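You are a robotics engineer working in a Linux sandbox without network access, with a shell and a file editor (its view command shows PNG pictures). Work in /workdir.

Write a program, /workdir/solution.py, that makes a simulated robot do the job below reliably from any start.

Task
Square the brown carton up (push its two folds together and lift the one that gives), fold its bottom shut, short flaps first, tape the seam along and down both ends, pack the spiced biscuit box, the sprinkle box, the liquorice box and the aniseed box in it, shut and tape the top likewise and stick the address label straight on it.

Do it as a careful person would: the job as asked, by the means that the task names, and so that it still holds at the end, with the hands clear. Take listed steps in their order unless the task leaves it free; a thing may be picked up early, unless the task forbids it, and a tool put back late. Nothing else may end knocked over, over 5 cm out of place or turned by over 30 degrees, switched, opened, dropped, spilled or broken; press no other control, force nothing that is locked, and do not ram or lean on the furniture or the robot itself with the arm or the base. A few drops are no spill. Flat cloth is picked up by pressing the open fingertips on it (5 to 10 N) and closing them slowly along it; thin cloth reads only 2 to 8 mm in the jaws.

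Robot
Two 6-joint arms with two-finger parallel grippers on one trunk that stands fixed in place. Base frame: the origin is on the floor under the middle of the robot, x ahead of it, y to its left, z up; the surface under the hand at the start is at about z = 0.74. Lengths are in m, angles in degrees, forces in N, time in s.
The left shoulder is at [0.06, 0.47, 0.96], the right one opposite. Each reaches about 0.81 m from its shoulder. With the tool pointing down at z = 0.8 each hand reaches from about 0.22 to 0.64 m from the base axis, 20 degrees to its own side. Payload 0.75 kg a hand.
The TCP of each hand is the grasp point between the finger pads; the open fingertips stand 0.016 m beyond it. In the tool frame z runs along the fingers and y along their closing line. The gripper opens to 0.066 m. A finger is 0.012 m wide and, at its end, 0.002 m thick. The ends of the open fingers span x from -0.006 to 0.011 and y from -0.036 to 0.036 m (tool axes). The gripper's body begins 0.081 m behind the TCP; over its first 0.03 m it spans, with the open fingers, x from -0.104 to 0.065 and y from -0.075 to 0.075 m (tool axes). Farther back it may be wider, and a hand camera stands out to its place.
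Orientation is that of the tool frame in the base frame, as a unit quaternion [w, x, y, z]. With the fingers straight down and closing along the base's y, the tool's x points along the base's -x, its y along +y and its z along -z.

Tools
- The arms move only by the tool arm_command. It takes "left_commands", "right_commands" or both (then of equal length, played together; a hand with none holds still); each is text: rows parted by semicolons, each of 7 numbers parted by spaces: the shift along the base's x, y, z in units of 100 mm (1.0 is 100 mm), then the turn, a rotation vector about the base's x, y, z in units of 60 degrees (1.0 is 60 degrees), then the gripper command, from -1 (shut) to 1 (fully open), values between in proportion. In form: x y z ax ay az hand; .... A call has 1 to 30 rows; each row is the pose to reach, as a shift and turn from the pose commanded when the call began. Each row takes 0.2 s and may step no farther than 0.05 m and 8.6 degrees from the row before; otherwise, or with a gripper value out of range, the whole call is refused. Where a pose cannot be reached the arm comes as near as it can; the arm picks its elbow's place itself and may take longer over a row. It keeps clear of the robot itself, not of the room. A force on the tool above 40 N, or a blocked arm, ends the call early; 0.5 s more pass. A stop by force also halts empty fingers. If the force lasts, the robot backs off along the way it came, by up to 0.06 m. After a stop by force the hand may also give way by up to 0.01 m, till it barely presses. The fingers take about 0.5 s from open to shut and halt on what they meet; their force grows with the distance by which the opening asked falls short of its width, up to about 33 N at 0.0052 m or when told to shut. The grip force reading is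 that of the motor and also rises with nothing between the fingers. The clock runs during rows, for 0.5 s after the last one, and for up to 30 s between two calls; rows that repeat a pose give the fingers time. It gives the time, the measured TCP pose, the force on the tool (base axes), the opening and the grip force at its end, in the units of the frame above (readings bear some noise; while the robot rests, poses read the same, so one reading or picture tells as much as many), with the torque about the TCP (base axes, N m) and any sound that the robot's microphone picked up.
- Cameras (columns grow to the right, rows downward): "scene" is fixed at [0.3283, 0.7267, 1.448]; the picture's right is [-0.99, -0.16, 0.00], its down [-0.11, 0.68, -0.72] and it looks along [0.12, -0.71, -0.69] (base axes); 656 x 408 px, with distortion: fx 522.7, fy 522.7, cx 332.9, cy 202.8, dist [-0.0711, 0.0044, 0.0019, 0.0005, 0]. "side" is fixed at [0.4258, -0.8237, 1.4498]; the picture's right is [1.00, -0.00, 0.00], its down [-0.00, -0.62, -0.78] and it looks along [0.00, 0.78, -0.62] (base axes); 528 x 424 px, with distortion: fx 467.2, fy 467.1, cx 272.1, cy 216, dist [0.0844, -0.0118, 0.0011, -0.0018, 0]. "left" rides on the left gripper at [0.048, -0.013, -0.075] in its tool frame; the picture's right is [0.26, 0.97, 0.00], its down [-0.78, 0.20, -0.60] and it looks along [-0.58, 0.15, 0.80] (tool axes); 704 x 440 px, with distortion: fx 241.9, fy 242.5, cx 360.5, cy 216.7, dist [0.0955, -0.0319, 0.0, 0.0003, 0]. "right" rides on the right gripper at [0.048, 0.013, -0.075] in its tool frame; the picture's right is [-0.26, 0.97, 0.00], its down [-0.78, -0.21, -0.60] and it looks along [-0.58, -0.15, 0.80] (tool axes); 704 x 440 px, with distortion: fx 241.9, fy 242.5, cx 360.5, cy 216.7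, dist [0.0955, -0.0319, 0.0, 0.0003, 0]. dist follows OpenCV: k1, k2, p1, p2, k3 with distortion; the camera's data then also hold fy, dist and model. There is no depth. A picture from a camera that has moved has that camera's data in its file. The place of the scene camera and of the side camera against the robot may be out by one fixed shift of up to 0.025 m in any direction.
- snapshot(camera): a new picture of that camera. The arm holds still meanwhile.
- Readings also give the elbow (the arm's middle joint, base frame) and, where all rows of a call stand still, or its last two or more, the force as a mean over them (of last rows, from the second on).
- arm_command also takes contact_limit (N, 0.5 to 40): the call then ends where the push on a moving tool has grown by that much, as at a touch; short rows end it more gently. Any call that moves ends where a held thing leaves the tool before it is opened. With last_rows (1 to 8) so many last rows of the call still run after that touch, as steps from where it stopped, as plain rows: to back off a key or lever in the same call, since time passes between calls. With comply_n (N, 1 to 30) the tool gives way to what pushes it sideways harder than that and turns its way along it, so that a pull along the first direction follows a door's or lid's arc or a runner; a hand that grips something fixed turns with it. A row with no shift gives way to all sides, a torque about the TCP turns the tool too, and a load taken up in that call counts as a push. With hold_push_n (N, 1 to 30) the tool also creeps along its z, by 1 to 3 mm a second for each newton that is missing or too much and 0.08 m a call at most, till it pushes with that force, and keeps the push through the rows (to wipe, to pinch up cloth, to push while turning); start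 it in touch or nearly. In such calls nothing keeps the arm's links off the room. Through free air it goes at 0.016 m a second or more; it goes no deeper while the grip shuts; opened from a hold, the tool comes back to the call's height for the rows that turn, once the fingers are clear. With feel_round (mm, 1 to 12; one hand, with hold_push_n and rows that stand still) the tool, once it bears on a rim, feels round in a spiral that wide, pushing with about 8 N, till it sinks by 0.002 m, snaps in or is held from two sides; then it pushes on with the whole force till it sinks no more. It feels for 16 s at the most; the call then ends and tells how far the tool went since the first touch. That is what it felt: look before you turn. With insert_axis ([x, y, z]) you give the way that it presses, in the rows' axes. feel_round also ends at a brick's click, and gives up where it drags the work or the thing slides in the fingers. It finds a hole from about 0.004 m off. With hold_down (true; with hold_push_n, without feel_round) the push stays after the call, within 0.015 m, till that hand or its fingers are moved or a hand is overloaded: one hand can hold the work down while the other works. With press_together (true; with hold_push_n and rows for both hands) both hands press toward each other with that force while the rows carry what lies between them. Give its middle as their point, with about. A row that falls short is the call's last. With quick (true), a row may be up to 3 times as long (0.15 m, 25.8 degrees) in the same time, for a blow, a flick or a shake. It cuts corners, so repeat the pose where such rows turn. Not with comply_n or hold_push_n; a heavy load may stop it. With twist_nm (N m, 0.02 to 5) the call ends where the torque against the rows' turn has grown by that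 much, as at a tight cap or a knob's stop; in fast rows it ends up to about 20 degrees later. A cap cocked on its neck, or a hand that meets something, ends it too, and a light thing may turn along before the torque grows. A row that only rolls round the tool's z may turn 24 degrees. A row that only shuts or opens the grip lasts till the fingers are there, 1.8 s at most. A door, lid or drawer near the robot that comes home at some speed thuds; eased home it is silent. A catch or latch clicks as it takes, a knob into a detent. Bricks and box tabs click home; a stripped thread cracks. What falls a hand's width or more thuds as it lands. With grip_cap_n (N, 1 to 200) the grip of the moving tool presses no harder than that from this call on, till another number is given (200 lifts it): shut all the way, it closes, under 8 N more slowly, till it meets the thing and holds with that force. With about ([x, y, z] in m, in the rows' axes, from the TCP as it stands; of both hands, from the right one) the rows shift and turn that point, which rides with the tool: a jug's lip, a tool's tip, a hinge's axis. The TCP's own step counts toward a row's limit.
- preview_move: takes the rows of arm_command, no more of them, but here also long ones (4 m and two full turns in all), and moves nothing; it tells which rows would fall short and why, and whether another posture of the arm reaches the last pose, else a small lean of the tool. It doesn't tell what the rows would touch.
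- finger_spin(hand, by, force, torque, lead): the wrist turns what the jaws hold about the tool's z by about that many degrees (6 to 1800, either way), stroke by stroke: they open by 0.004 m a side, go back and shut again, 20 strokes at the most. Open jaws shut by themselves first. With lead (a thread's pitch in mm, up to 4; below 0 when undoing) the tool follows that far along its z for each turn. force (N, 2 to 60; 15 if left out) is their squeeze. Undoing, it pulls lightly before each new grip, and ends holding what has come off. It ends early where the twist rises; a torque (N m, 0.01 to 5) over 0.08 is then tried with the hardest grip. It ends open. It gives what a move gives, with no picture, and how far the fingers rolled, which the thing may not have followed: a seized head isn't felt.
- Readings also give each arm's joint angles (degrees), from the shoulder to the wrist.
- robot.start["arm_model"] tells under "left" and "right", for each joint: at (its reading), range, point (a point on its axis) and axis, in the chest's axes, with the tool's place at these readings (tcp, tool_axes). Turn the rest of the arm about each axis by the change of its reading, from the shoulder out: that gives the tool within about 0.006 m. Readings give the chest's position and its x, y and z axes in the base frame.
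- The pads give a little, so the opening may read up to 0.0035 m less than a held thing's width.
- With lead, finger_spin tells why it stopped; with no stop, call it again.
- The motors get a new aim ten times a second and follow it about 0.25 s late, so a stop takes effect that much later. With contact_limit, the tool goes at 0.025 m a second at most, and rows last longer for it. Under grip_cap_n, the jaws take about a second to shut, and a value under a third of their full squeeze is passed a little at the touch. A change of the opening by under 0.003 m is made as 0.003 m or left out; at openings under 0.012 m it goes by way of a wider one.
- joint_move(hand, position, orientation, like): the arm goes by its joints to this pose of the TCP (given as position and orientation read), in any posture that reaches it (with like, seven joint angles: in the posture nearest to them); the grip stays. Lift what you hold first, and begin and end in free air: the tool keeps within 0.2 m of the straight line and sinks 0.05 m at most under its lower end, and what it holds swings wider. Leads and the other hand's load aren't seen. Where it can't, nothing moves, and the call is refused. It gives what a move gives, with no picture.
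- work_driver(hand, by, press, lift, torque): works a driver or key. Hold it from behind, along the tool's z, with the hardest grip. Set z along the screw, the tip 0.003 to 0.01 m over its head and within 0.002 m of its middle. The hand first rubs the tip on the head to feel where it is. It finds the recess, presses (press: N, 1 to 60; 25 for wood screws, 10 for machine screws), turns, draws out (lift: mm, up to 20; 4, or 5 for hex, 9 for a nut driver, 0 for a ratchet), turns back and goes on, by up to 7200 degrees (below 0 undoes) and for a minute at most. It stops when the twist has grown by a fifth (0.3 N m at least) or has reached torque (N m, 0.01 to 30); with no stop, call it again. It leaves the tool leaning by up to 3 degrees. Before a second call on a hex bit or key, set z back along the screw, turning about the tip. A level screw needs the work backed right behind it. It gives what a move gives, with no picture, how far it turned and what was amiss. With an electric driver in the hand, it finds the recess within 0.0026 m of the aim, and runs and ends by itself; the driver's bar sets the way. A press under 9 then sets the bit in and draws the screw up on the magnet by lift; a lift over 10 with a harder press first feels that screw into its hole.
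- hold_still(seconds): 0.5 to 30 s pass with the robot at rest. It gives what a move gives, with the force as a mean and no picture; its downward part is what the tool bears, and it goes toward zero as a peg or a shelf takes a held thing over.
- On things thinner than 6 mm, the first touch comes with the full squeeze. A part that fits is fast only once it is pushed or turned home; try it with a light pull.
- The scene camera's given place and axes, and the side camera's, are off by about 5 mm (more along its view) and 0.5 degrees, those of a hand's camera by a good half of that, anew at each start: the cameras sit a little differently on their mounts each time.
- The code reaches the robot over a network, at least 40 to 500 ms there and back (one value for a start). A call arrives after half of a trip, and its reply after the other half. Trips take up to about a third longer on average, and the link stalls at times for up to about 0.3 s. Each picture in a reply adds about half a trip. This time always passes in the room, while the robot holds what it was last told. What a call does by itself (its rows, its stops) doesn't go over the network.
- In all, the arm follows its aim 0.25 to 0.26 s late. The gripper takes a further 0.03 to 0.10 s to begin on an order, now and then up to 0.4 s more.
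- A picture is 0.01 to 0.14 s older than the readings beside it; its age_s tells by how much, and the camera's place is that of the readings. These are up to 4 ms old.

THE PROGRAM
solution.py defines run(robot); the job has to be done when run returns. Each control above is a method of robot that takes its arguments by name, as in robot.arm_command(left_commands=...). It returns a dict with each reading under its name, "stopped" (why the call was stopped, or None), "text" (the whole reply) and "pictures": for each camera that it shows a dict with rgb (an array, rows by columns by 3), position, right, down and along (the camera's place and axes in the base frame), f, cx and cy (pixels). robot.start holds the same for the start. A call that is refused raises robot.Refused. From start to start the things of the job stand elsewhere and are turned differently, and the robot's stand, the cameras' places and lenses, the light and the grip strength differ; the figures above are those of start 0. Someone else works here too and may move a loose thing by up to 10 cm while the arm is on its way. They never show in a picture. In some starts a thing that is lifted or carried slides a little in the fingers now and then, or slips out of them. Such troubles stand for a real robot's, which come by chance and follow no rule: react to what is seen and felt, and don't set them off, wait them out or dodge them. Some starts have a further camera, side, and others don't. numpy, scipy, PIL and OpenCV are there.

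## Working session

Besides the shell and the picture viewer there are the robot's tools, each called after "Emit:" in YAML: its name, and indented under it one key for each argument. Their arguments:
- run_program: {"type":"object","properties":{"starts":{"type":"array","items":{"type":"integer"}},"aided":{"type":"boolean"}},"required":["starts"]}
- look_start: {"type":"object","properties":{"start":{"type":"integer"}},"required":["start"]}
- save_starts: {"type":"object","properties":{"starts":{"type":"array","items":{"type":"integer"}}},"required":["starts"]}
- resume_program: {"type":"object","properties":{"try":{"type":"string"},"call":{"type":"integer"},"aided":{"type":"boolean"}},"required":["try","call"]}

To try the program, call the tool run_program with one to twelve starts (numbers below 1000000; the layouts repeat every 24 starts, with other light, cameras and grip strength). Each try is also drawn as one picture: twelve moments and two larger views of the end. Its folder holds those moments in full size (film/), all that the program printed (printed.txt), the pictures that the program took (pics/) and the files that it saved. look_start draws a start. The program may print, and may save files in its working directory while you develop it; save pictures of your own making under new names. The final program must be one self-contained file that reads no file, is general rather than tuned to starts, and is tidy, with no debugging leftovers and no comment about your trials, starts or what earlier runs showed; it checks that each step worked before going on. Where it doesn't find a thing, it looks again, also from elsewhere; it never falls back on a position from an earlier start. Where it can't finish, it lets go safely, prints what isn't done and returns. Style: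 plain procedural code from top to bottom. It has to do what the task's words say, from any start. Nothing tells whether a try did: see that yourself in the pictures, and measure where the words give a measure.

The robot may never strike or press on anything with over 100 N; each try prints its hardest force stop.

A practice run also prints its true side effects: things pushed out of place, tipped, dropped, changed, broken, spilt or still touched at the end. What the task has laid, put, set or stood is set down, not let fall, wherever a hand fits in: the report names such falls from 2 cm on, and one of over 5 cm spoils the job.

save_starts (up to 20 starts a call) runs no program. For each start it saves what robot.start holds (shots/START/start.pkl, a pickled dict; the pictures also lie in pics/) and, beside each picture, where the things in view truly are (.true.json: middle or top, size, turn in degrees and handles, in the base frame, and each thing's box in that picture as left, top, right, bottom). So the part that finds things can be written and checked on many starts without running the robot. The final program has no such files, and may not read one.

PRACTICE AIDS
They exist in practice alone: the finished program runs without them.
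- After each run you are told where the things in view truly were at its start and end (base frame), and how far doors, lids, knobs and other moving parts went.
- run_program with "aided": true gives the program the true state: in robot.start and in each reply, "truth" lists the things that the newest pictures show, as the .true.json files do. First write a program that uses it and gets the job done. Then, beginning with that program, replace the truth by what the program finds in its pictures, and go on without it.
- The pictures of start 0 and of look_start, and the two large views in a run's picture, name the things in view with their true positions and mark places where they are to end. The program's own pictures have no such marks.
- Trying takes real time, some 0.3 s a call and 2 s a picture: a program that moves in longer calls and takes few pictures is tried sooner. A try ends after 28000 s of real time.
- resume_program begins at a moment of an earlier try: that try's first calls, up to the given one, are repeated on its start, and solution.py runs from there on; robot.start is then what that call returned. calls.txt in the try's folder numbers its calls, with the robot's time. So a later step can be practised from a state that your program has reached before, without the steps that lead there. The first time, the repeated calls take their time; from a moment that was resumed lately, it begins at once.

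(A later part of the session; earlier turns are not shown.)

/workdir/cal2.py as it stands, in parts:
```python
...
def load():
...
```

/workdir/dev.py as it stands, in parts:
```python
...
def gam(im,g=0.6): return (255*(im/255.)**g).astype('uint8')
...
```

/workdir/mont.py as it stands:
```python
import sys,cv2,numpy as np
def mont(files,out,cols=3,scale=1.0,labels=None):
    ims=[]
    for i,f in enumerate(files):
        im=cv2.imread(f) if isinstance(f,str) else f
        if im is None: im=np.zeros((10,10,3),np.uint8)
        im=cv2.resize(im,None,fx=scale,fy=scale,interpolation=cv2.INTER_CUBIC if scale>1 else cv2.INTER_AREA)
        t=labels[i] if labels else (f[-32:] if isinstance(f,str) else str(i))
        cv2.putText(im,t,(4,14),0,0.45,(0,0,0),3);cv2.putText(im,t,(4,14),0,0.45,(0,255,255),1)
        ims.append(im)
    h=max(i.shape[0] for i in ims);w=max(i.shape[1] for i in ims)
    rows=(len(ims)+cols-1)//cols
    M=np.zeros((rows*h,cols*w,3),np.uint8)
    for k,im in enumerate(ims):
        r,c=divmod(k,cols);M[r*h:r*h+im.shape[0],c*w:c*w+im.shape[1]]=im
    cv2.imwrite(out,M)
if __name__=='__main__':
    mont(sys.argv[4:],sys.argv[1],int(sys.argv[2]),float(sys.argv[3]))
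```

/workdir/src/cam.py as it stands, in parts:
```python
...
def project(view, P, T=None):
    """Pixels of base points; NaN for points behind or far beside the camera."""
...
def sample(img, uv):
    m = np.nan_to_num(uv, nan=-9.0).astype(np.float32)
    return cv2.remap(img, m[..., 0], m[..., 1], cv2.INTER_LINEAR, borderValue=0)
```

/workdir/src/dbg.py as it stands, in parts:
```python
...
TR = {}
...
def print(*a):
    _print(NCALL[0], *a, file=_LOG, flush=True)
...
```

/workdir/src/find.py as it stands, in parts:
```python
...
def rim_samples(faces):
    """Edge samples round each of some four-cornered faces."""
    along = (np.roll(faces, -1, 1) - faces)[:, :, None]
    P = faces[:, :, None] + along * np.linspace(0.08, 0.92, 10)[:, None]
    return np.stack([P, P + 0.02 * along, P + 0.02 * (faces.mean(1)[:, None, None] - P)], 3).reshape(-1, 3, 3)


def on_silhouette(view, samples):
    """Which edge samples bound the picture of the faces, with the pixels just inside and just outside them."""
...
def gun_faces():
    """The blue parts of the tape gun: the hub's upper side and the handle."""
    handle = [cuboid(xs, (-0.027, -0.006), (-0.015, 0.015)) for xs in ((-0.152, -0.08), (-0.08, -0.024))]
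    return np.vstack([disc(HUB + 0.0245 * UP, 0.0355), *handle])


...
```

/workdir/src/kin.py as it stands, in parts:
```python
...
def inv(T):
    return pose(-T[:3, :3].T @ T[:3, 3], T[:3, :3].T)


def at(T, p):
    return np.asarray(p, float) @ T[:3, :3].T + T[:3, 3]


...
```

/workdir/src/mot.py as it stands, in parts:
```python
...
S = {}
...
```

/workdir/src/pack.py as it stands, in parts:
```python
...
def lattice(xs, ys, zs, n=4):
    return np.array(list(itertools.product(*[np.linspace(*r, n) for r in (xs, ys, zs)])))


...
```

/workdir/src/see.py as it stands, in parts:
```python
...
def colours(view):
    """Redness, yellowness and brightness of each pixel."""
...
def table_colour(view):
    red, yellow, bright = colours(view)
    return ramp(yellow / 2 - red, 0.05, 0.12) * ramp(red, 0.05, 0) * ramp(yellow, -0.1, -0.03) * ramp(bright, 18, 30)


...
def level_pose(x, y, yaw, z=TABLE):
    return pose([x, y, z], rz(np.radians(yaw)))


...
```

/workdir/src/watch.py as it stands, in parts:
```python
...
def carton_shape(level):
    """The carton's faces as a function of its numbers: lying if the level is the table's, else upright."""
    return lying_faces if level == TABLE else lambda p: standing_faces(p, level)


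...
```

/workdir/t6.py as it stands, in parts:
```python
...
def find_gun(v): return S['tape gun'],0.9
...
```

View /workdir/v/a.png

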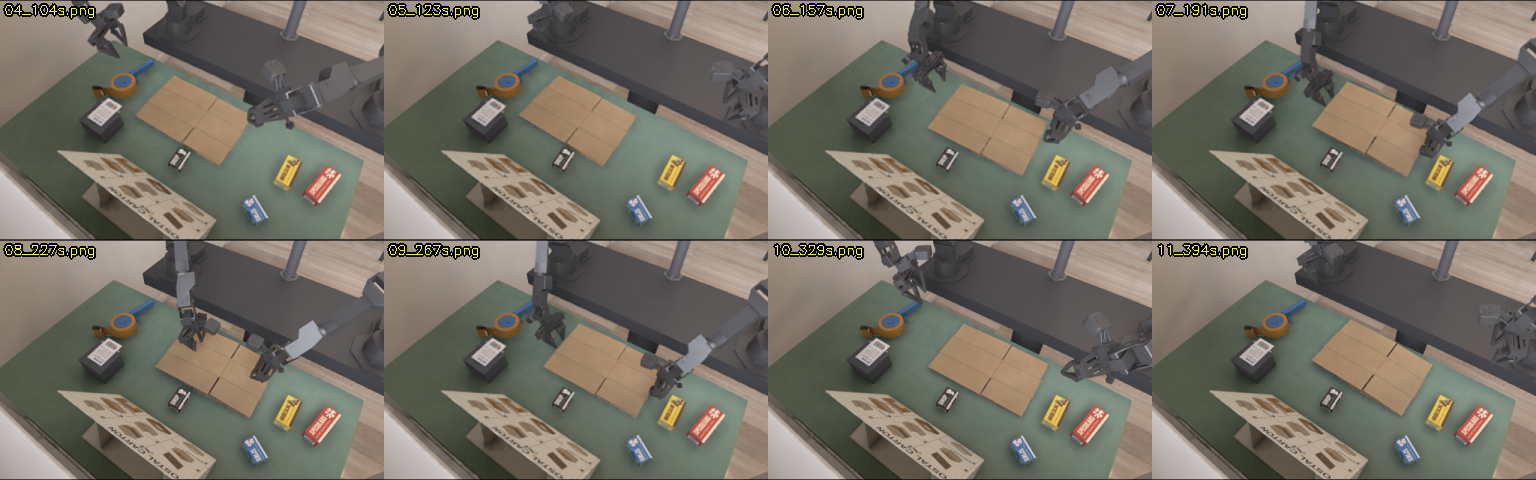

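```bash
cd /workdir; cat > lv.py <<'EOF'
PARTS='kin cam mot see sq stand flap turn tape pack label find watch start'.split()
import sys,glob,json,pickle,os
exec(''.join(open('/workdir/src/%s.py'%p).read() for p in PARTS))
from dev import gam,draw
from mont import mont
np.set_printoptions(precision=3,suppress=True,linewidth=200)
def dprint(*a): print(*a)
def rundir(run,start=None): return [x for x in sorted(glob.glob('/workdir/runs/%03d_*'%run)) if start is None or x.endswith('start%d'%start)][0]
def views(run,start=None,lo=0,hi=1e9):
    d=rundir(run,start);V=[v for v in pickle.load(open(d+'/views.pkl','rb')) if lo<=v['n']<=hi]
    fs=glob.glob(d+'/pics/*.png');first=min([v['n'] for v in pickle.load(open(d+'/views.pkl','rb'))])
    have=sorted(int(os.path.basename(f).split('_')[0]) for f in fs if '/000_' not in f)
    off=have[0]-first
    for v in V:
        for k in ('colours','clear'): v.pop(k,0)
        v['rgb']=np.ascontiguousarray(cv2.imread(d+'/pics/%03d_%s.png'%(v['n']+off,v['camera']))[:,:,::-1])
    return V
def state(run,start,k):
    S.update(pickle.load(open(rundir(run,start)+'/mark_%s.pkl'%k,'rb'))['S'])
def save(ims,cols=3,sc=1,names=None): mont([gam(np.ascontiguousarray(i[:,:,::-1]),0.75) for i in ims],'v/a.png',cols,sc,names or ['']*len(ims))
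def gl(TR):
    g=TR['blue tape gun'];c=np.array(g['centre']);d=c-np.array(g['handles'][0])
    return level_pose(c[0],c[1],np.degrees(np.arctan2(d[1],d[0])-np.arctan2(0.0175,0.0935)),0.769)
def dif(A,B,m=360):
    D=inv(B)@A;return '%3.0f %3.0f %5.1f'%(*(D[:2,3]*1000),(np.degrees(np.arctan2(D[1,0],D[0,0]))+m/2)%m-m/2)
def dots(v,P,col=(255,0,255),im=None,r=1):
    im=v['rgb'].copy() if im is None else im
    for p in project(v,np.reshape(P,(-1,3))):
        if np.isfinite(p).all(): cv2.circle(im,(int(round(p[0])),int(round(p[1]))),r,col,-1)
    return im
def over(v,faces,col=(255,0,255),im=None):
    colours(v);sm=rim_samples(faces);k,_=on_silhouette(v,sm)
    return dots(v,sm[k,0],col,im)
EOF
cat > q.py <<'EOF'
from lv import *
V=views(102,18,159,162);state(102,18,8)
ims=[]
for v in V:
    level,p=v['maybe'][-1];faces=carton_shape(level)(p)[::3]
    weights = np.array([np.outer([u, 1 - u], [v, 1 - v]).ravel()[[0, 1, 3, 2]] for u, v, _ in lattice((0, 1), (0, 1), (0, 0), 7)[::7]])
    points = (weights @ faces).reshape(-1, 1, 3) + 0.009 * np.vstack([np.eye(3), -np.eye(3)])
    t=table_colour(v);b=(sample(t*v['clear'], project(v, points)) > 0.5).all(1)
    im=v['rgb'].copy();im[t>0.5,1]=200
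    ims.append(dots(v,points[b].mean(1),(255,0,0),dots(v,points[~b].mean(1),(0,0,255),im),2))
save(ims[:1]+[V[0]['rgb']],2,1.2)
EOF
python3 q.py; cat src/see.py | sed -n 1,60p
```

```text
LONG, SHORT, DEEP, CARD = 0.24, 0.17, 0.101, 0.0035
FINGER = np.array([(x, y, z) for z, xs, ys in ((0.018, (-0.008, 0.011), (-0.002, 0.005)),
                                                (-0.035, (-0.011, 0.028), (-0.002, 0.026)),
                                                (-0.062, (-0.014, 0.034), (-0.002, 0.036)))
                   for x in xs for y in ys])
LENS = {h: pose([0.048, 0.013 * m, -0.075], frame([-0.577, -0.1535 * m, 0.802], x=[-0.257 * m, 0.966, 0]))
        for h, m in MIRROR.items()}


def clear_of_fingers(view):
    """1 where a picture isn't covered by the fingers of its own hand."""
    mask = np.ones(view['rgb'].shape[:2], np.uint8)
    if view['camera'] in HANDS:
        for side in (1, -1):
            c = at(inv(LENS[view['camera']]), (FINGER + [0, view['opening'] / 2, 0]) * [1, side, 1])
            uv = c[:, :2] / np.maximum(c[:, 2:], 0.004) * 1.04 * view['K'][0, 0] + view['K'][:2, 2]
            cv2.fillConvexPoly(mask, cv2.convexHull(uv.astype(np.int32)), 0)
    return cv2.erode(mask, np.ones((11, 11), np.uint8))


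def colours(view):
    """Redness, yellowness and brightness of each pixel."""
    if 'colours' not in view:
        f = cv2.GaussianBlur(view['rgb'].astype(np.float32), (0, 0), 0.8) + 4
        view['colours'] = np.log(f[..., 0] / f[..., 1]), np.log(f[..., 1] / f[..., 2]), f.max(2)
        view['clear'] = clear_of_fingers(view).astype(np.float32)
    return view['colours']


def ramp(v, a, b):
    return np.clip((v - a) / (b - a), 0, 1)


def card_colour(view):
    red, yellow, bright = colours(view)
    return (ramp(red, 0.0, 0.1) * ramp(red, 0.55, 0.45) * ramp(yellow, 0.1, 0.18) * ramp(yellow, 0.68, 0.55)
            * ramp(bright, 30, 50))


def table_colour(view):
    red, yellow, bright = colours(view)
    return ramp(yellow / 2 - red, 0.05, 0.12) * ramp(red, 0.05, 0) * ramp(yellow, -0.1, -0.03) * ramp(bright, 18, 30)


def warmth(view):
    f = view['rgb'].astype(np.float32)
    return cv2.GaussianBlur(2 * f[..., 0] - f[..., 1] - f[..., 2], (0, 0), 0.6) / 100


def edge_samples(a, b, inward, spacing=0.006):
    """Points along an edge, each with a second point along it and a third inside its face."""
    a, b = np.array(a, float), np.array(b, float)
    P = a + (b - a) * np.linspace(0.07, 0.93, max(3, int(np.linalg.norm(b - a) / spacing)))[:, None]
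    return np.stack([P, P + 0.002 * unit(b - a), P + 0.002 * unit(inward)], 1)


def across_edges(view, samples):
    """The pixels of edge samples and the directions from them into their faces."""
```

View /workdir/v/a.png

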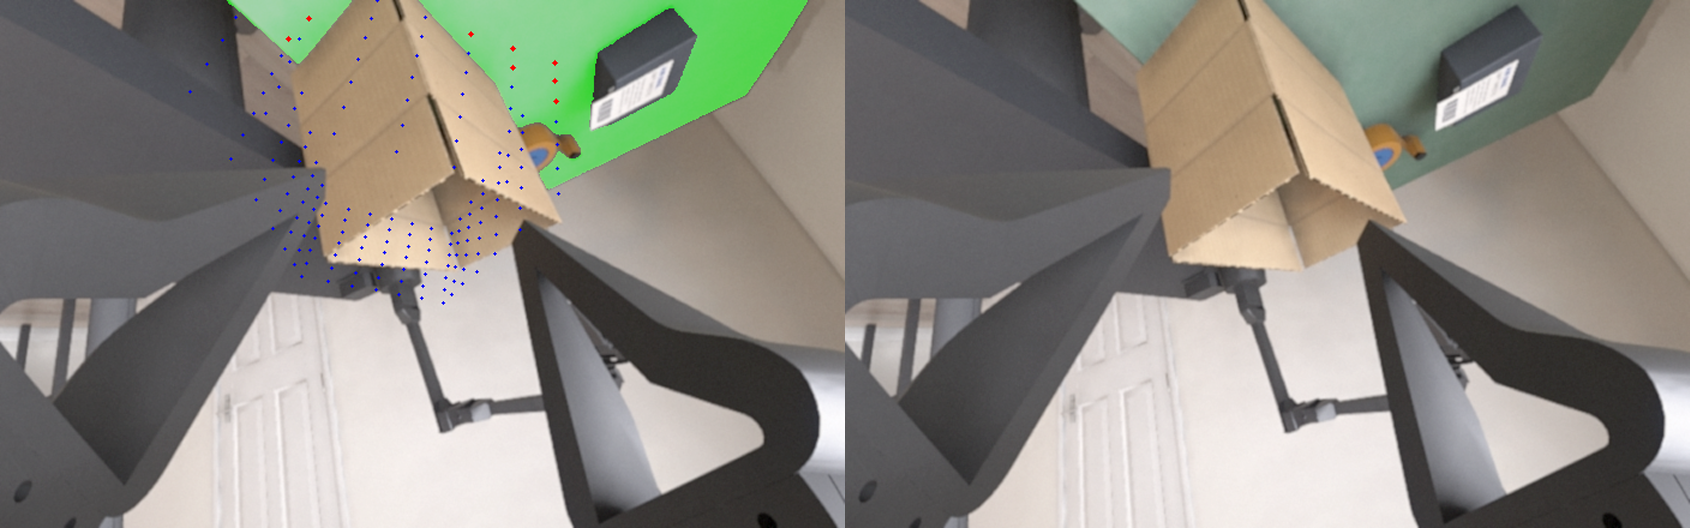

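```bash
cd /workdir; python3 -c "
import pickle,glob,os
V=pickle.load(open('runs/102_start18/views.pkl','rb'))
print(len(V),[(v['n'],v['camera'][:2]) for v in V[:40]])
f=sorted(os.path.basename(f)[:-4] for f in glob.glob('runs/102_start18/pics/*.png'));print(len(f),f[:44])
"; cat runs/102_start18/pics/030_left.json | head -c 600
```

```text
122 [(2, 'sc'), (3, 'ri'), (4, 'le'), (5, 'si'), (8, 'le'), (9, 'ri'), (11, 'le'), (12, 'ri'), (14, 'le'), (15, 'ri'), (17, 'le'), (18, 'ri'), (20, 'le'), (21, 'ri'), (23, 'le'), (24, 'ri'), (26, 'le'), (27, 'ri'), (29, 'le'), (30, 'ri'), (31, 'sc'), (32, 'si'), (33, 'le'), (34, 'ri'), (35, 'sc'), (36, 'si'), (38, 'le'), (39, 'ri'), (40, 'sc'), (41, 'si'), (51, 'le'), (52, 'ri'), (53, 'sc'), (54, 'si'), (66, 'le'), (67, 'ri'), (68, 'sc'), (69, 'si'), (71, 'le'), (72, 'ri')]
126 ['000_left', '000_right', '000_scene', '000_side', '002_scene', '003_right', '004_left', '005_side', '009_left', '010_right', '012_left', '014_right', '016_left', '018_right', '020_left', '022_right', '025_left', '026_right', '029_left', '030_right', '032_left', '033_right', '036_left', '037_right', '038_scene', '039_side', '040_left', '041_right', '042_scene', '043_side', '046_left', '047_right', '048_scene', '049_side', '062_left', '063_right', '064_scene', '065_side', '081_left', '082_right', '083_scene', '084_side', '086_left', '087_right']cat: runs/102_start18/pics/030_left.json: No such file or directory
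```

```bash
cd /workdir; python3 - <<'EOF'
s=open('lv.py').read()
a=s.index('def views(');b=s.index('def state(')
s=s[:a]+'''def views(run,start=None,lo=0,hi=1e9):
    d=rundir(run,start);A=pickle.load(open(d+'/views.pkl','rb'))
    fs=sorted(glob.glob(d+'/pics/*.png'),key=lambda f:int(os.path.basename(f).split('_')[0]))[-len(A):]
    V=[]
    for v,f in zip(A,fs):
        assert f.endswith(v['camera']+'.png')
        if lo<=v['n']<=hi:
            for k in ('colours','clear'): v.pop(k,0)
            v['rgb']=np.ascontiguousarray(cv2.imread(f)[:,:,::-1]);V.append(v)
    return V
'''+s[b:]
open('lv.py','w').write(s)
EOF
python3 q.py
```

```text
(no output)
```

View /workdir/v/a.png

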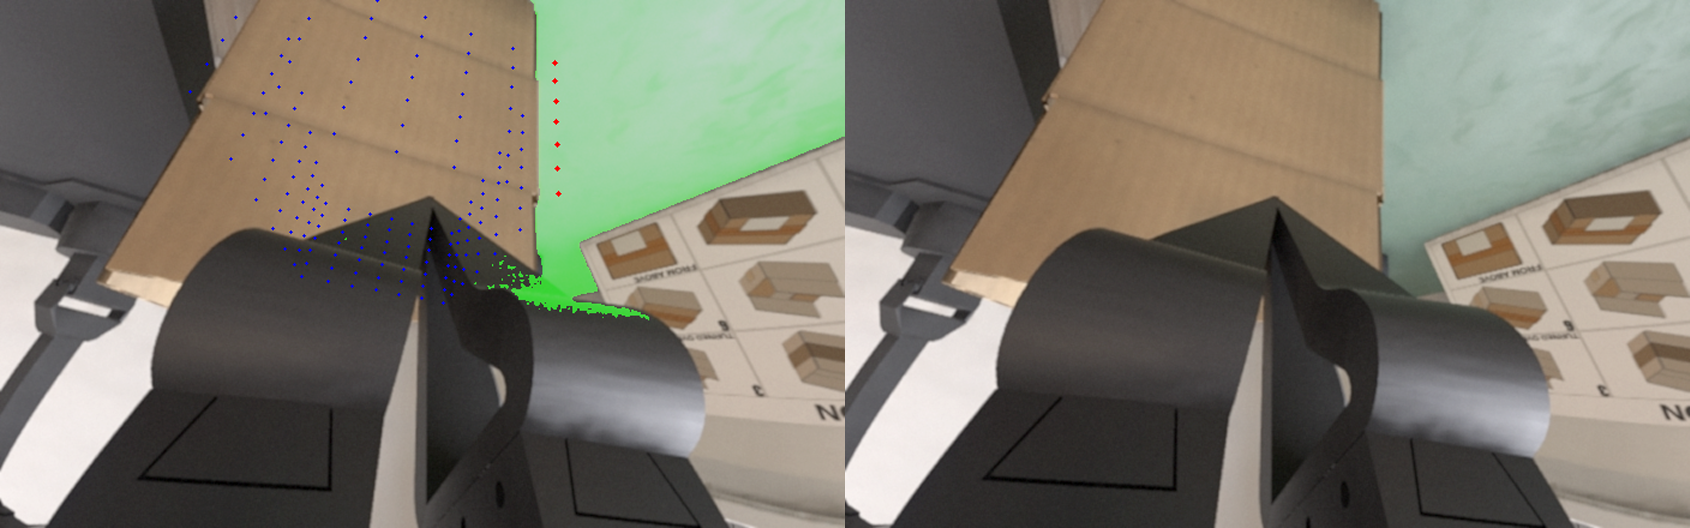

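```bash
cd /workdir/runs; grep -v '^[0-9]*    \. ' 102_start1/log.txt | cut -c1-170 | sed -n '/== 7/,$p' | head -42; cat ../src/tape.py
```

```text
176 == 7 fold the first bottom flap t=256
181   bare [0. 0. 0. 0.] | C[260 -110 876] y-72 t90 w80 L0 R0 F-0 B-1 F[ 0 -2  2][1 0 2]
185   grasp 2.4 | C[259 -111 876] y-72 t90 w80 L0 R0 F-1 B-1 F[ 3 -6  0][-1 -1  1]
186   sq | C[259 -110 876] y-72 t90 w86 L0 R0 F-1 B-1 F[ 1 -6  0][6 2 0]
187   first | C[257 -109 877] y-72 t90 w95 L0 R25 F-1 B-1 F[ 2 -2  0][ 2  1 -1]
188   R90 | C[261 -107 877] y-70 t90 w93 L0 R70 F-2 B-1 F[-1  0  0][-1 -8  7]
189   Rmax | C[251 -112 878] y-78 t90 w86 L0 R144 F-1 B-2 F[ 0 -4  0][-2  5  6]
191   Rrest | C[257 -110 876] y-73 t90 w87 L0 R78 F-1 B-3 F[ 2 -5  0][4 3 0]
191 == 8 fold the bottom shut t=286
196   watch q0.87 tall [336 -84] y18 a-3 [-3  0  5 85] ERR -3 3 y0.6 | C[257 -110 876] y-73 t90 w87 L0 R78 F-1 B-3 F[-6  2 -4][ 2  2 -1]
201   bare [0. 0. 0. 0.] | C[257 -110 876] y-73 t90 w87 L0 R78 F-1 B-3 F[ 1 -2  3][0 1 2]
205   grasp 2.4 | C[255 -110 876] y-72 t90 w87 L0 R78 F-2 B-3 F[ 1 -2  2][-3 -1  0]
206   L | C[263 -113 876] y-74 t90 w87 L77 R78 F-2 B-4 F[ 0  2 12][-2 -4  0]
207   near | C[294 -104 876] y-73 t91 w90 L79 R79 F14 B-4 F[ 4  4 11][-11 -16  20]
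210   far | C[292 -101 876] y-73 t91 w90 L82 R81 F18 B-4 F[1 2 8][-1 -6 20]
214   both | C[326 -101 876] y-60 t91 w89 L83 R78 F12 B-4 F[3 0 6][-3 -4 22]
215   rest | C[333 -109 876] y-59 t90 w90 L56 R78 F5 B-4 F[-2  1 -2][4 3 0]
220   watch q0.85 tall [402 -61] y31 a1 [ 4 -2  7 85] ERR -2 1 y-0.3 | C[333 -109 876] y-59 t90 w90 L56 R78 F5 B-4 F[ 0  0 -3][-5  0 -3]
226   bare [0. 0. 0. 0.] | C[333 -109 876] y-59 t90 w90 L56 R78 F5 B-4 F[-5  2  0][-3  0  1]
227   caged | C[337 -107 876] y-58 t90 w89 L56 R78 F3 B-1 F[-6  8  0][-5 -6  0]
228   shoved | C[276 -124 877] y-73 t90 w88 L56 R78 F1 B-0 F[-6  8 -1][ 4  0 -2]
234   watch q0.90 tall [353 -98] y17 a-1 [ 0  0  5 85] ERR -2 1 y-0.0 | C[274 -124 876] y-73 t90 w88 L56 R78 F1 B-1 F[ 7 -3  3][-4  0 -2]
239   bare [0. 0. 0. 0.] | C[274 -124 876] y-73 t90 w88 L56 R78 F1 B-1 F[ 0 -1  4][1 0 2]
242   grasp 2.4 | C[271 -125 876] y-72 t90 w88 L55 R78 F1 B-1 F[ 1 -1  1][-3 -2  0]
243   L | C[273 -127 876] y-72 t90 w88 L91 R78 F1 B-1 F[ 1 -1  6][-2 -2  0]
244   near | C[286 -122 876] y-68 t91 w88 L92 R79 F26 B-2 F[6 1 2][-7 -8 17]
247   far | C[270 -132 876] y-67 t90 w89 L89 R89 F48 B75 F[2 0 9][-1 -2  4]
251   both | C[266 -132 876] y-67 t90 w89 L90 R90 F90 B80 F[3 0 6][-3 -1  8]
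252   rest | C[264 -136 876] y-65 t90 w89 L88 R88 F45 B46 F[-5  5 -1][ 6  2 -1]
257   watch q0.92 tall [339 -98] y25 a-0 [46 48 83 85] ERR -2 1 y-0.4 | C[264 -136 876] y-65 t90 w89 L88 R88 F45 B46 F[ 3 -2  0][-5  0 -2]
257 == 9 tape the bottom t=396
264   bare [0. 0. 0. 0.] | C[264 -136 876] y-65 t90 w89 L88 R88 F45 B46 F[ 0 -2 -2][ 0  1 -2]
265   caged | C[265 -135 876] y-65 t90 w89 L88 R88 F45 B46 F[-5  6  0][-4 -5  0]
266   shoved | C[330 -164 876] y-43 t90 w89 L88 R88 F44 B46 F[ 5 -2 -2][-5 -4  1]
272   watch q0.93 tall [384 -101] y47 a-0 [47 46 86 84] ERR -2 -2 y-0.5 | C[329 -164 876] y-43 t90 w89 L88 R88 F44 B46 F[-7  2 -3][-6  0 -2]
277   search tape gun 0.63 | C[329 -164 876] y-43 t90 w89 L88 R88 F44 B46 F[-5  2 -3][5 2 1]
282   search tape gun 0.48 | C[329 -164 876] y-43 t90 w89~ L88 R88 F44 B46 F[-5  2 -2][-5 -4 -2]
287   search tape gun 0.49 | C[329 -164 876] y-43 t90 w89 L88 R88 F44 B46 F[-3  1 -1][4 2 1]
292   search tape gun 0.50 | C[329 -164 876] y-43 t90 w89 L88 R88 F44 B46 F[-4  4 -2][3 2 1]
292 Trouble: the tape gun is not to be seen
302   watch q0.93 tall [384 -102] y47 a-0 [47 45 86 84] ERR -2 -2 y-0.6 | C[329 -164 876] y-43 t90 w89 L88 R88 F44 B46 F[-5  2 -2][-5  0 -3]
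307   search tape gun 0.62 | C[329 -164 876] y-43 t90 w89 L88 R88 F44 B46 F[-3  2 -1][5 2 1]


ROLLER, ROLLER_RADIUS = np.array([0.143, -0.049, 0.0]), 0.012
ON_HANDLE = pose([-0.04, -0.016, -0.006], frame([0.616, 0, -0.788], x=[1, 0, 0]))
DROOPED, HANDLE = pose(ON_HANDLE[:3, 3], frame([0.77, 0, -0.64], x=[1, 0, 0])), 0.022
GUN_ALOFT = level_pose(0.48, -0.42, 0, 1.04) @ ON_HANDLE
PAST_END, LEG, STEEP, LOW = END + ROLLER_RADIUS, 0.075, 100, 25


def gun_at(E, across, along, height, angle):
    """The right hand, with the gun's roller at this place over the top of the carton E and its handle raised by an angle."""
    a = np.radians(angle)
    M = frame([-1, 0, 0], x=[0, -np.cos(a), -np.sin(a)])
    return E @ pose([across, along, TOP + height] - M @ ROLLER, M) @ S['held']


def roller(E, T):
    return at(inv(E) @ T @ inv(S['held']), ROLLER) - TOP * UP


def roll(E, along, height, angle, step=0.006):
    """Shifts the roller's aim and steers it on to the seam. Gives where it has got to and the torque on the hand."""
    aim = roller(E, S['aim']['right']) + [-0.6 * roller(E, tool('right'))[0], along, height]
    go({'right': gun_at(E, *aim, angle)}, step=step, turn=4, rest=1)
    st(aim)
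    return (*roller(E, tool('right'))[1:], np.array(S['read']['right_ft_torque']) @ E[:3, 0])


def bear_on(E, way, angle, torque):
    """Moves the roller's aim in steps until the torque on the hand has passed a value."""
    for _ in range(10):
        along, height, now = roll(E, *way, angle)
        if now / torque > 1:
            return along, height
    raise RuntimeError('the tape gun does not bear on the carton')


def on_both_flaps(E, height):
    M = leaning('left', 40)
    return E @ pose([0, 0.05, TOP + height] - M @ [0.008, 0, 0.016], M)


def on_top(E, height):
    """The left hand's shut fingertips on the far half of the carton's top, out of the gun's way."""
    M = rz(np.radians(-65)) @ leaning('left', 50)
    return E @ pose([0.06, 0.02, TOP + height] - M @ [0.008, 0, 0.016], M)


def hold_flaps(E):
    settle({'left': on_both_flaps(E, 0.07)})
    go({'left': on_both_flaps(E, 0.025)}, step=0.012, rest=1)
    go({'left_grip': 0.04, 'rows': 2})
    press_down('left', on_both_flaps(E, -0.01), 15)


def lay_tape(E):
    """Rolls the tape up the right end, along the seam and down the left end, and cuts it."""
    start = np.array([-PAST_END - 0.012, -LEG - 0.004])
    go({'right': gun_at(E, 0, *start, STEEP)}, step=0.012, rest=1)
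    for _ in range(2):
        y, z, free = roll(E, *(start - roller(E, tool('right'))[1:]), STEEP)
    roll(E, 0.02, 0, STEEP)
    y, z = bear_on(E, (0.005, 0), STEEP, free - 0.62)
    y, z, torque = roll(E, 0, -0.006 - z, STEEP)
    for _ in range(8):
        if torque < free - 0.2 or z < 0.012:
            y, z, torque = roll(E, -0.001, 0.007, STEEP)
    roll(E, 0.008, 0, STEEP)
    roll(E, 0, -0.008, STEEP)
    y, top = bear_on(E, (0.002, -0.004), STEEP, free + 0.33)
    y, z, _ = roll(E, -0.04 - y, 0, STEEP)
    aside = shifted(on_top(E, 0.05), E[:3, :3] @ [0.03, 0.03, 0])
    go({'left': tool('left')}, {'left': on_both_flaps(E, 0.05)}, step=0.015)
    travel({'left': aside}, aside[2, 3], {'left': [on_top(E, 0)]}, left_grip=SHUT)
    y, z, _ = roll(E, 0.02 - y, 0, STEEP)
    y, z, _ = roll(E, 0.08 - y, 0, STEEP)
    roll(E, 0, 0.004, 60)
    roll(E, 0, 0.004, LOW)
    y, top = bear_on(E, (0.002, -0.004), LOW, free - 0.35)
    go({'left': on_top(E, 0.02)}, {'left': on_top(E, 0), 'step': 0.008}, rest=1)
    press_down('left', on_top(E, -0.01), 20)
    y, z, _ = roll(E, END - 0.015 - y, 0, LOW)
    top = before = z
    for _ in range(14):
        if z > top - 0.014:
            before, (y, z, _) = z, roll(E, 0.004, min(z - before, 0), LOW)
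    roll(E, -0.01, 0, LOW)
    y, z = bear_on(E, (-0.005, 0), LOW, free + 0.65)
    y, z, _ = roll(E, 0, (-LEG - z) / 2, LOW)
    roll(E, 0, -LEG - z, LOW)
    roll(E, 0.004, 0.022, LOW + 5)
    for angle in (38, 45, 52):
        roll(E, 0, 0.001, angle)
    roll(E, 0.04, 0.005, angle)
    go({'right': within_reach('right', gun_at(E, 0, PAST_END + 0.05, 0.05, angle))}, step=0.02)
    go({'left': tool('left')}, {'left': aside}, step=0.015)


def gun_points():
    """Points on the outside of the gun's roll and head."""
    rim = [HUB + 0.056 * rz(a)[:, 0] + z * UP for a in np.linspace(0, 2 * np.pi, 24) for z in (-0.029, 0, 0.029)]
    return np.vstack([rim, lattice((0.09, 0.155), (-0.06, -0.02), (-0.029, 0.029))])


def on_handle(G):
    """The right hand on the handle of the lying gun, turned a little if that keeps the wrist off its ends."""
    def ease(H):
        return max([leeway('right', q, [shifted(H, 0.045 * UP)]) for q in postures('right', H)], default=-9)

    holds = [pose(at(G, ON_HANDLE[:3, 3]), rz(np.radians(turn)) @ (G @ ON_HANDLE)[:3, :3]) for turn in (0, 4, -4, 8, -8, 12, -12)]
    return max(holds, key=lambda H: min(ease(H), 7))


def take_gun():
    """Finds the gun, looks at it again from close by, takes it by its handle and lifts it."""
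    S['tape gun'] = search('tape gun', find_gun, S['tape gun'][:3, 3])[0]
    H = on_handle(S['tape gun'])
    travel({'right': shifted(H, 0.045 * UP)}, 0.87, {'right': [H]}, right_grip=OPEN)
    G, quality = find_gun(look_round())
    dprint('gun %.2f %.0f' % (quality, 1000 * apart(G, S['tape gun'])))
    if apart(G, S['tape gun']) > 0.03:
        raise RuntimeError('the tape gun is not where it was')
    H = G @ inv(S['tape gun']) @ H
    grasp('right', H, HANDLE)
    S.setdefault('home', H)
    go({'right': shifted(H, 0.045 * UP)}, step=0.01, rest=2)
    travel({'right': GUN_ALOFT}, 0.87)
    check_grip('right', HANDLE)


def return_gun():
    H = S['home']
    travel({'right': GUN_ALOFT}, max(headroom() + 0.14, 1.1))
    travel({'right': shifted(H, 0.045 * UP)}, 0.87, {'right': [H]})
    go({'right': H}, step=0.007, rest=2)
    check_grip('right', HANDLE)
    go({'right_grip': 0.05, 'rows': 3}, {'right': shifted(H, 0.045 * UP)}, step=0.012)
    S['tape gun'] = S.pop('home') @ inv(ON_HANDLE)
    travel({'right': GUN_ALOFT}, 0.87)


def tape_seam(where):
    E = watch()[0]
    if S.get('taped') == E[2, 3]:
        return True
    if not bring_to(where, 0.02):
        return False
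    take_gun()
    try:
        travel({'left': on_both_flaps(E, 0.07), 'right': gun_at(E, 0, -PAST_END - 0.03, 0.02, 95)}, 1.04, left_grip=OPEN)
        held, quality = gun_in_hand(look('right'))
        dprint('held %.2f' % quality)
        S['held'] = held if quality > 0.6 else DROOPED
        check_carton()
        hold_flaps(E)
        expect(E, 0, FOLDED, STRAIGHT if E[2, 3] == TALL else FOLDED)
        lay_tape(E)
        S['taped'] = E[2, 3]
    finally:
        go({'left': tool('left')}, {'left': backed(tool('left'), 0.03)}, may_stop=True)
        travel({'left': shifted(REST['left'], [0.1, 0.05, 0])}, headroom())
        check_grip('right', HANDLE)
        return_gun()
    return False
```

```bash
cd /workdir; cat > q.py <<'EOF'
from lv import *
V=views(102,1,274,277);state(102,1,9)
G,q=find_gun(V);print(q,dif(G,V[0]['gauge']@gl(V[-1]['TR'])))
for v in V: print(v['camera'],find_gun([v])[1])
save([over(v,at(G,gun_faces())) for v in V],2,1.1,[v['camera'] for v in V])
EOF
python3 q.py; cat src/pack.py src/label.py
```

```text
0.6292765002804263  -3   0   0.3
left 0.0
right 0.9572815533980582
scene 0.9310344827586207
side 0.4864864864864865


BOXES = {'spiced biscuit box': np.array([0.14, 0.055, 0.04]), 'sprinkle box': np.array([0.11, 0.055, 0.04]),
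         'liquorice box': np.array([0.075, 0.05, 0.03]), 'aniseed box': np.array([0.08, 0.045, 0.032])}
SLOTS = dict(zip(BOXES, (0.023, -0.02, 0.024, -0.022)))
GENTLE = 11
DECK = (pose([-0.35, 0, 0]), (1.02, 2.0, 0.86))


def lattice(xs, ys, zs, n=4):
    return np.array(list(itertools.product(*[np.linspace(*r, n) for r in (xs, ys, zs)])))


def hand_points(gap):
    """Points on a hand's fingers, rail, cameras and wrist, in the tool frame."""
    fingers = [(x, s * (gap / 2 + y), 0.016 - d) for d in np.linspace(0, 0.085, 8) for s in (1, -1)
               for x in (-0.003 - 0.4 * min(d, 0.05), 0.008 + 0.27 * d) for y in (0, 0.002 + 0.4 * min(d, 0.06))]
    return np.vstack([fingers, lattice((-0.025, 0.025), (-0.075, 0.075), (-0.095, -0.075), 5),
                      lattice((0.03, 0.063), (-0.025, 0.025), (-0.1, -0.072), 3),
                      lattice((-0.12, -0.05), (-0.022, 0.022), (-0.14, -0.095), 3),
                      lattice((-0.033, 0.033), (-0.033, 0.033), (-0.22, -0.1), 4)])


def distance_to(solid, points):
    """How far points lie outside a cuboid, given by the pose of its base's middle and its size."""
    B, size = solid
    return (np.abs(at(inv(B), points) - [0, 0, size[2] / 2]) - np.array(size) / 2).max(-1)


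def can_follow(h, poses, least=6):
    return (max(np.linalg.norm(T[:3, 3] - T[:3, 2] * HAND - SHOULDER[h]) for T in poses) < 0.595
            and any(leeway(h, q, poses) > least for q in postures(h, poses[0])))


def box_holds(size):
    """Ways to hold a box across its width, the plainest first: the hand in the box's frame, and a roll allowed at the grasp."""
    holds = []
    for lean, roll, along in itertools.product(range(0, 51, 5), (0, -10, 10), (0, size[0] / 2 - 0.018)):
        M = ry(np.radians(lean)) @ frame(-UP, x=[1, 0, 0])
        tip = np.array([along - 0.008 * np.tan(np.radians(lean)), 0, max(size[2] - 0.022, 0.011)])
        holds.append((lean / 5 + abs(roll) / 2 + 5 * (along > 0), pose(tip - M @ [0.003, 0, 0.016], M), roll))
    return [hold[1:] for hold in sorted(holds, key=lambda hold: hold[0])]


def on_box(B, size, hold, roll):
    middle = [0, 0, size[2] / 2]
    return B @ pose(middle, rx(np.radians(roll))) @ inv(pose(middle)) @ hold


def ways_to_pick(B, size, others):
    """Each hand, box pose and hold with which a box can be taken from among other things."""
    far = max(B[0, 3] + 0.07, 0.65)
    for hold, roll in box_holds(size):
        for h, F in itertools.product(HANDS, (B, B @ pose([0, 0, 0], rz(np.pi)))):
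            T = on_box(F, size, hold, roll)
            points = at(T, hand_points(OPEN))
            if (points[:, 0].max() < far and all(distance_to(o, points).min() > 0.004 for o in [DECK, *others])
                    and can_follow(h, [backed(T, 0.05), T, shifted(T, 0.02 * UP)])):
                yield h, F, hold, roll


def slot_level(name):
    """The height of what lies under a box in the carton: the boxes go in two layers of two."""
    k = list(BOXES).index(name)
    return S['boxes'][list(BOXES)[k - 2]][1][2] if k > 1 else 0.0


def way_in(h, E, name, hold):
    """A hand's poses that bring a box down between the flaps to its slot, or None if there is no room."""
    size, edge, level = S['boxes'][name][1], SLOTS[name], slot_level(name)
    side, M = np.sign(edge), rz(np.radians(-90 * MIRROR[h]))
    for y in (0.04, 0.03, 0.02, 0.01):
        fits = []
        for tilt in range(19, 32, 2):
            roll = ry(np.radians(-tilt * side))
            T = pose(np.array([edge, y, level + CARD - RIM]) + roll @ [side * size[1] / 2, 0, 0], roll @ M) @ hold
            inside = at(T, hand_points(size[1] + 0.008))
            room = [SHORT / 2, LONG / 2] - np.abs(inside[inside[:, 2] < RIM + FLAP + 0.005, :2]).max(0)
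            fits.append((min(room[0], 0.008) if room[1] > 0.008 else 0, -tilt, T))
        room, _, T = max(fits)
        way = [pose([0, y, RIM + FLAP + z], M) @ hold for z in (0.015, -0.02)]
        way = [E @ A for A in way + [shifted(T, z * UP) for z in (0.115 - level, 0.02, 0.001)]]
        if room > 0.004 and y - size[0] / 2 > -0.032 and can_follow(h, way):
            return way
    return None


def carton_solid(level, p):
    F = level_pose(*p[:3])
    own = at(inv(F), carton_shape(level)(p).reshape(-1, 3))
    return F @ pose([*(own.max(0) + own.min(0))[:2] / 2, 0]), (*np.ptp(own[:, :2], axis=0), own[:, 2].max())


def other_boxes(name):
    return [box for other, box in S['boxes'].items() if other != name and other not in S['packed']]


def look_for_box(name):
    near = S['boxes'][name][0][:3, 3]
    S['boxes'][name] = search(name, lambda views: max(find_box(views, name, near), find_box(views, name), key=lambda fit: fit[2]), near)


def take_box(name, plan_for):
    """Picks a box up gently, in the plainest way for which there is a plan. Gives hand, hold and plan, or None."""
    B, size = S['boxes'][name]
    for h, F, hold, roll in ways_to_pick(B, size, other_boxes(name) + [carton_solid(*S['maybe'][0])]):
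        plan = plan_for(h, hold)
        if plan is not None:
            break
    else:
        return None
    T = on_box(F, size, hold, roll)
    travel({h: backed(T, 0.09)}, headroom() + 0.03, {h: [T]}, **{h + '_grip': OPEN})
    seen, lying, quality = find_box(look_round(), name, B[:3, 3])
    seen = min(seen, seen @ pose([0, 0, 0], rz(np.pi)), key=lambda A: apart(A, F))
    dprint('box %s %s %.2f %.0f' % (name, h, quality, apart(seen, F) * 1000))
    if quality < 0.6 or apart(seen, F) > 0.03 or lying[1] != size[1]:
        look_for_box(name)
        raise RuntimeError('the %s is not where it was' % name)
    T = on_box(seen, size, hold, roll)
    go({h: backed(T, 0.045)}, step=0.02, rest=1)
    settle({h: backed(T, 0.045)})
    go({h: T}, step=0.01, rest=1)
    go({h + '_grip': SHUT, 'rows': 3}, grip_cap_n=GENTLE, rest=3)
    dprint('gripped %.1f %.1f' % (opening(h) * 1000, S['read'][h + '_finger_force']))
    check_grip(h, size[1])
    go({h: raised(h, T, T[2, 3] + 0.07)}, step=0.012)
    check_grip(h, size[1])
    return h, hold, plan


def let_go_of_box(h, size):
    go({h + '_grip': min(size[1] + 0.011, OPEN), 'rows': 3}, {h: backed(S['aim'][h], 0.03)}, step=0.008, grip_cap_n=200)


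def put_in(h, way, size):
    travel({h: way[0]}, way[0][2, 3], {h: way})
    settle({h: way[0]}, 0.002)
    check_carton()
    check_grip(h, size[1])
    go(*[{h: T} for T in way[1:-1]], step=0.015, rest=1)
    dprint('low')
    go({h: way[-1]}, step=0.007, rest=1)
    dprint('down')
    let_go_of_box(h, size)
    go({h: shifted(way[2], 0.01 * UP)}, {h: way[1]}, {h: way[0]}, step=0.02)


def put_down(h, B, size, hold):
    T = B @ hold
    travel({h: shifted(T, 0.06 * UP)}, T[2, 3] + 0.07, {h: [T]})
    go({h: shifted(T, 0.02 * UP), 'step': 0.02}, {h: T}, step=0.007, rest=1)
    check_grip(h, size[1])
    let_go_of_box(h, size)
    go({h: backed(T, 0.06)})


def swing_round(B, size):
    """Pushes on one end of a box that lies too far off until it points at the nearer shoulder."""
    h = min(HANDS, key=lambda h: np.linalg.norm(B[:3, 3] - SHOULDER[h]))
    out = unit((B[:3, 3] - SHOULDER[h]) * [1, 1, 0])
    F = B if B[:3, 0] @ out > 0 else B @ pose([0, 0, 0], rz(np.pi))
    turn = np.arctan2(F[:3, 1] @ out, F[:3, 0] @ out)
    lever = size[0] / 2 - 0.008
    pivot = pose([-(size[0] ** 2 + size[1] ** 2) / 14 / lever, 0, 0])
    M = frame(out - UP, x=-UP)

    def touching(angle, gap):
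        tip = at(F @ pivot @ pose([0, 0, 0], rz(angle)) @ inv(pivot), [lever, -np.sign(turn) * (size[1] / 2 + gap), 0.016])
        return within_reach(h, pose(tip - M @ [-0.003, 0, 0.016], M))

    way = [touching(a, 0.002) for a in np.linspace(0, turn - np.sign(turn) * min(0.3, abs(turn) / 2), 7)]
    start = touching(0, 0.018)
    travel({h: backed(start, 0.05)}, 0.98, {h: way}, **{h + '_grip': SHUT})
    go({h: start}, step=0.015, rest=1)
    settle({h: start})
    go(*[{h: T} for T in way], step=0.006, rest=1)
    go({h: backed(way[-1], 0.06)}, step=0.02)


def footprint(B, size):
    return at(B, lattice(*(size[:2, None] * [-0.5, 0.5]), (0.005, 0.005), 6)[::6])


def in_the_way(B, size):
    """Whether a box lies where the carton and the hands are going to be."""
    points, (level, p) = footprint(B, size), S['maybe'][0]
    moves = np.linspace(0, 1, 4) if level == TABLE and p[3] < 15 else [0]
    goal = np.array([*station('flat')[:2, 3], 0, *p[3:]])
    return (((points - S['shift'])[:, :2] < [0.545, 0.225]).all(1).any()
            or any(distance_to(carton_solid(level, p + s * (goal - p)), points).min() < 0.008 * (s > 0) for s in moves))


def packable(name, B, size):
    E = station('pack', SQUAT)
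    solids = other_boxes(name) + [(station('pack'), (2 * SIDE + 0.02, 2 * END + 0.02, 0.19))]
    return any(way_in(h, E, name, hold) for h, _, hold, _ in itertools.islice(ways_to_pick(B, size, solids), 12))


def parking_place(h, name, hold):
    """A free place where a hand can set a box down and from which it can be packed, or None."""
    size, solids = S['boxes'][name][1], other_boxes(name)
    spots = sorted(itertools.product(np.arange(0.26, 0.6, 0.02), np.arange(0.26, 0.58, 0.02)), key=lambda p: np.hypot(p[0] - 0.42, p[1] - 0.33))
    for gap, (x, y), turn in itertools.product((0.04, 0.022), spots, (0, 30, -30, 60, -60, 90)):
        B = level_pose(x, y, 180 + turn + np.degrees(np.arctan2(y - SHOULDER[h][1], x - SHOULDER[h][0])))
        T, points = B @ hold, footprint(B, size)
        if (x >= clear_of_shoulder(h, B[:3, 3]) - 0.02 and all(distance_to(o, points).min() > gap for o in solids)
                and on_table(footprint(B, size + 0.02)) and not in_the_way(B, size)
                and all(distance_to(o, at(T, hand_points(OPEN))).min() > 0.006 for o in [DECK, carton_solid(*S['maybe'][0]), *solids])
                and can_follow(h, [shifted(T, 0.05 * UP), T]) and packable(name, B, size)):
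            return B
    return None


def set_aside(name):
    """Moves a box to a free place, or else turns it so that it can be taken."""
    B, size = S['boxes'][name]
    taken = take_box(name, lambda h, hold: parking_place(h, name, hold) if h == 'left' else None)
    if taken:
        h, hold, place = taken
        put_down(h, place, size, hold)
        S['boxes'][name] = place, size
    else:
        swing_round(B, size)
        look_for_box(name)


def make_room(name):
    B, size = S['boxes'][name]
    if not in_the_way(B, size) and packable(name, B, size):
        return True
    set_aside(name)
    return False


def pack(name):
    if not bring_to('pack', 0.03):
        return False
    E, size = watch()[0], S['boxes'][name][1]
    taken = take_box(name, lambda h, hold: way_in(h, E, name, hold))
    if not taken:
        set_aside(name)
        return False
    h, _, way = taken
    put_in(h, way, size)
    S['packed'].append(name)
    look(h)
    return True


LABEL, LABEL_LEVEL, NIP, SLANT = np.array([0.114, 0.076]), 0.815, 0.013, 35


def on_label(L, along, up):
    """The right hand pointing along the label L, its fingertips one over the other at a place from the label's free end."""
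    M = ry(np.radians(SLANT)) @ frame([1, 0, 0], x=[0, 1, 0])
    return L @ pose([along - LABEL[0] / 2, 0, up] - M @ [0.0025, 0, 0.016], M)


def dabbing(h, L, along, across, up):
    """A hand's shut fingertips at a place on the label L."""
    M = rz(-np.pi / 2) @ leaning(h, 35 if h == 'left' else 10)
    return L @ pose([along, across, up] - M @ [0.008, 0, 0.016], M)


def take_label():
    """Looks at the label, nips its free end and draws it off the feeder."""
    for _ in range(3):
        before = S['label']
        travel({'right': sighting('right', at(before, [-0.1, 0, 0.16]), before[:3, 3], 20)}, 0.92, right_grip=OPEN)
        L, quality = fit_label([look('right')], LABEL_LEVEL, before[:3, 3], yaw_of(before) + np.arange(-12, 13, 4))
        dprint('label %.2f' % quality)
        S['label'] = L if quality > 0.55 else search('label', find_label, before[:3, 3])[0]
        if apart(S['label'], before) < 0.025:
            break
    L = S['label']
    start, T = on_label(L, NIP - 0.035, 0.004), on_label(L, NIP, 0)
    travel({'right': shifted(start, 0.05 * UP)}, 0.87, {'right': [start, T]}, right_grip=0.026)
    for goal in (start, T):
        go({'right': goal}, step=0.01, rest=1)
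        settle({'right': goal})
    go({'right': on_label(L, 0.0175, 0.0143), 'right_grip': SHUT, 'rows': 2}, rest=3)
    go({'right': on_label(L, -0.0145, 0.075)}, step=0.015, rest=1)


def stick_label():
    """Lays the label down, far end first, on the near half of the top and dabs it on all over."""
    if S.get('labelled'):
        return True
    if not bring_to('label', 0.03):
        return False
    G = watch()[0] @ pose([-0.042, 0, TOP], rz(np.pi / 2))
    take_label()
    look('right')
    travel({'right': on_label(G, 0.0405, 0.1)}, 0.94)
    check_carton()
    go({'right': on_label(G, 0.0405, 0.085)}, rest=1)
    settle({'right': on_label(G, 0.0405, 0.085)})
    go({'right': on_label(G, 0.0405, 0.069)}, step=0.005, rest=1)
    arc = [(np.interp(a, [8.5, 43], [0.0975, 0.1005]), np.radians(a)) for a in (38, 32, 26, 20, 14, 8.5)]
    go(*[{'right': on_label(G, LABEL[0] - r * np.cos(a), r * np.sin(a))} for r, a in arc], step=0.005, rest=1)
    travel({'left': dabbing('left', G, 0.03, 0, 0.03)}, 0.95, left_grip=SHUT)
    go({'left': dabbing('left', G, 0.03, 0, 0.004)}, step=0.008, rest=1)
    press_down('left', dabbing('left', G, 0.03, 0, -0.01), 8)
    go({'right_grip': 0.012, 'rows': 3}, {'right': on_label(G, -0.0185, 0.0203)}, step=0.006, rest=1)
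    go({'right': on_label(G, -0.025, 0.06), 'left': dabbing('left', G, 0.03, 0, 0.03)}, step=0.02)
    travel({'left': REST['left'], 'right': dabbing('right', G, 0.042, 0.02, 0.03)}, 0.92, right_grip=SHUT)
    for along, across in itertools.product((0.042, 0, -0.042), (0.02, -0.02)):
        go(*[{'right': dabbing('right', G, along, across, up), 'rows': 2} for up in (0.015, -0.012, -0.012, 0.015)], step=0.014)
    S['labelled'] = True
    watch()
    return True
```

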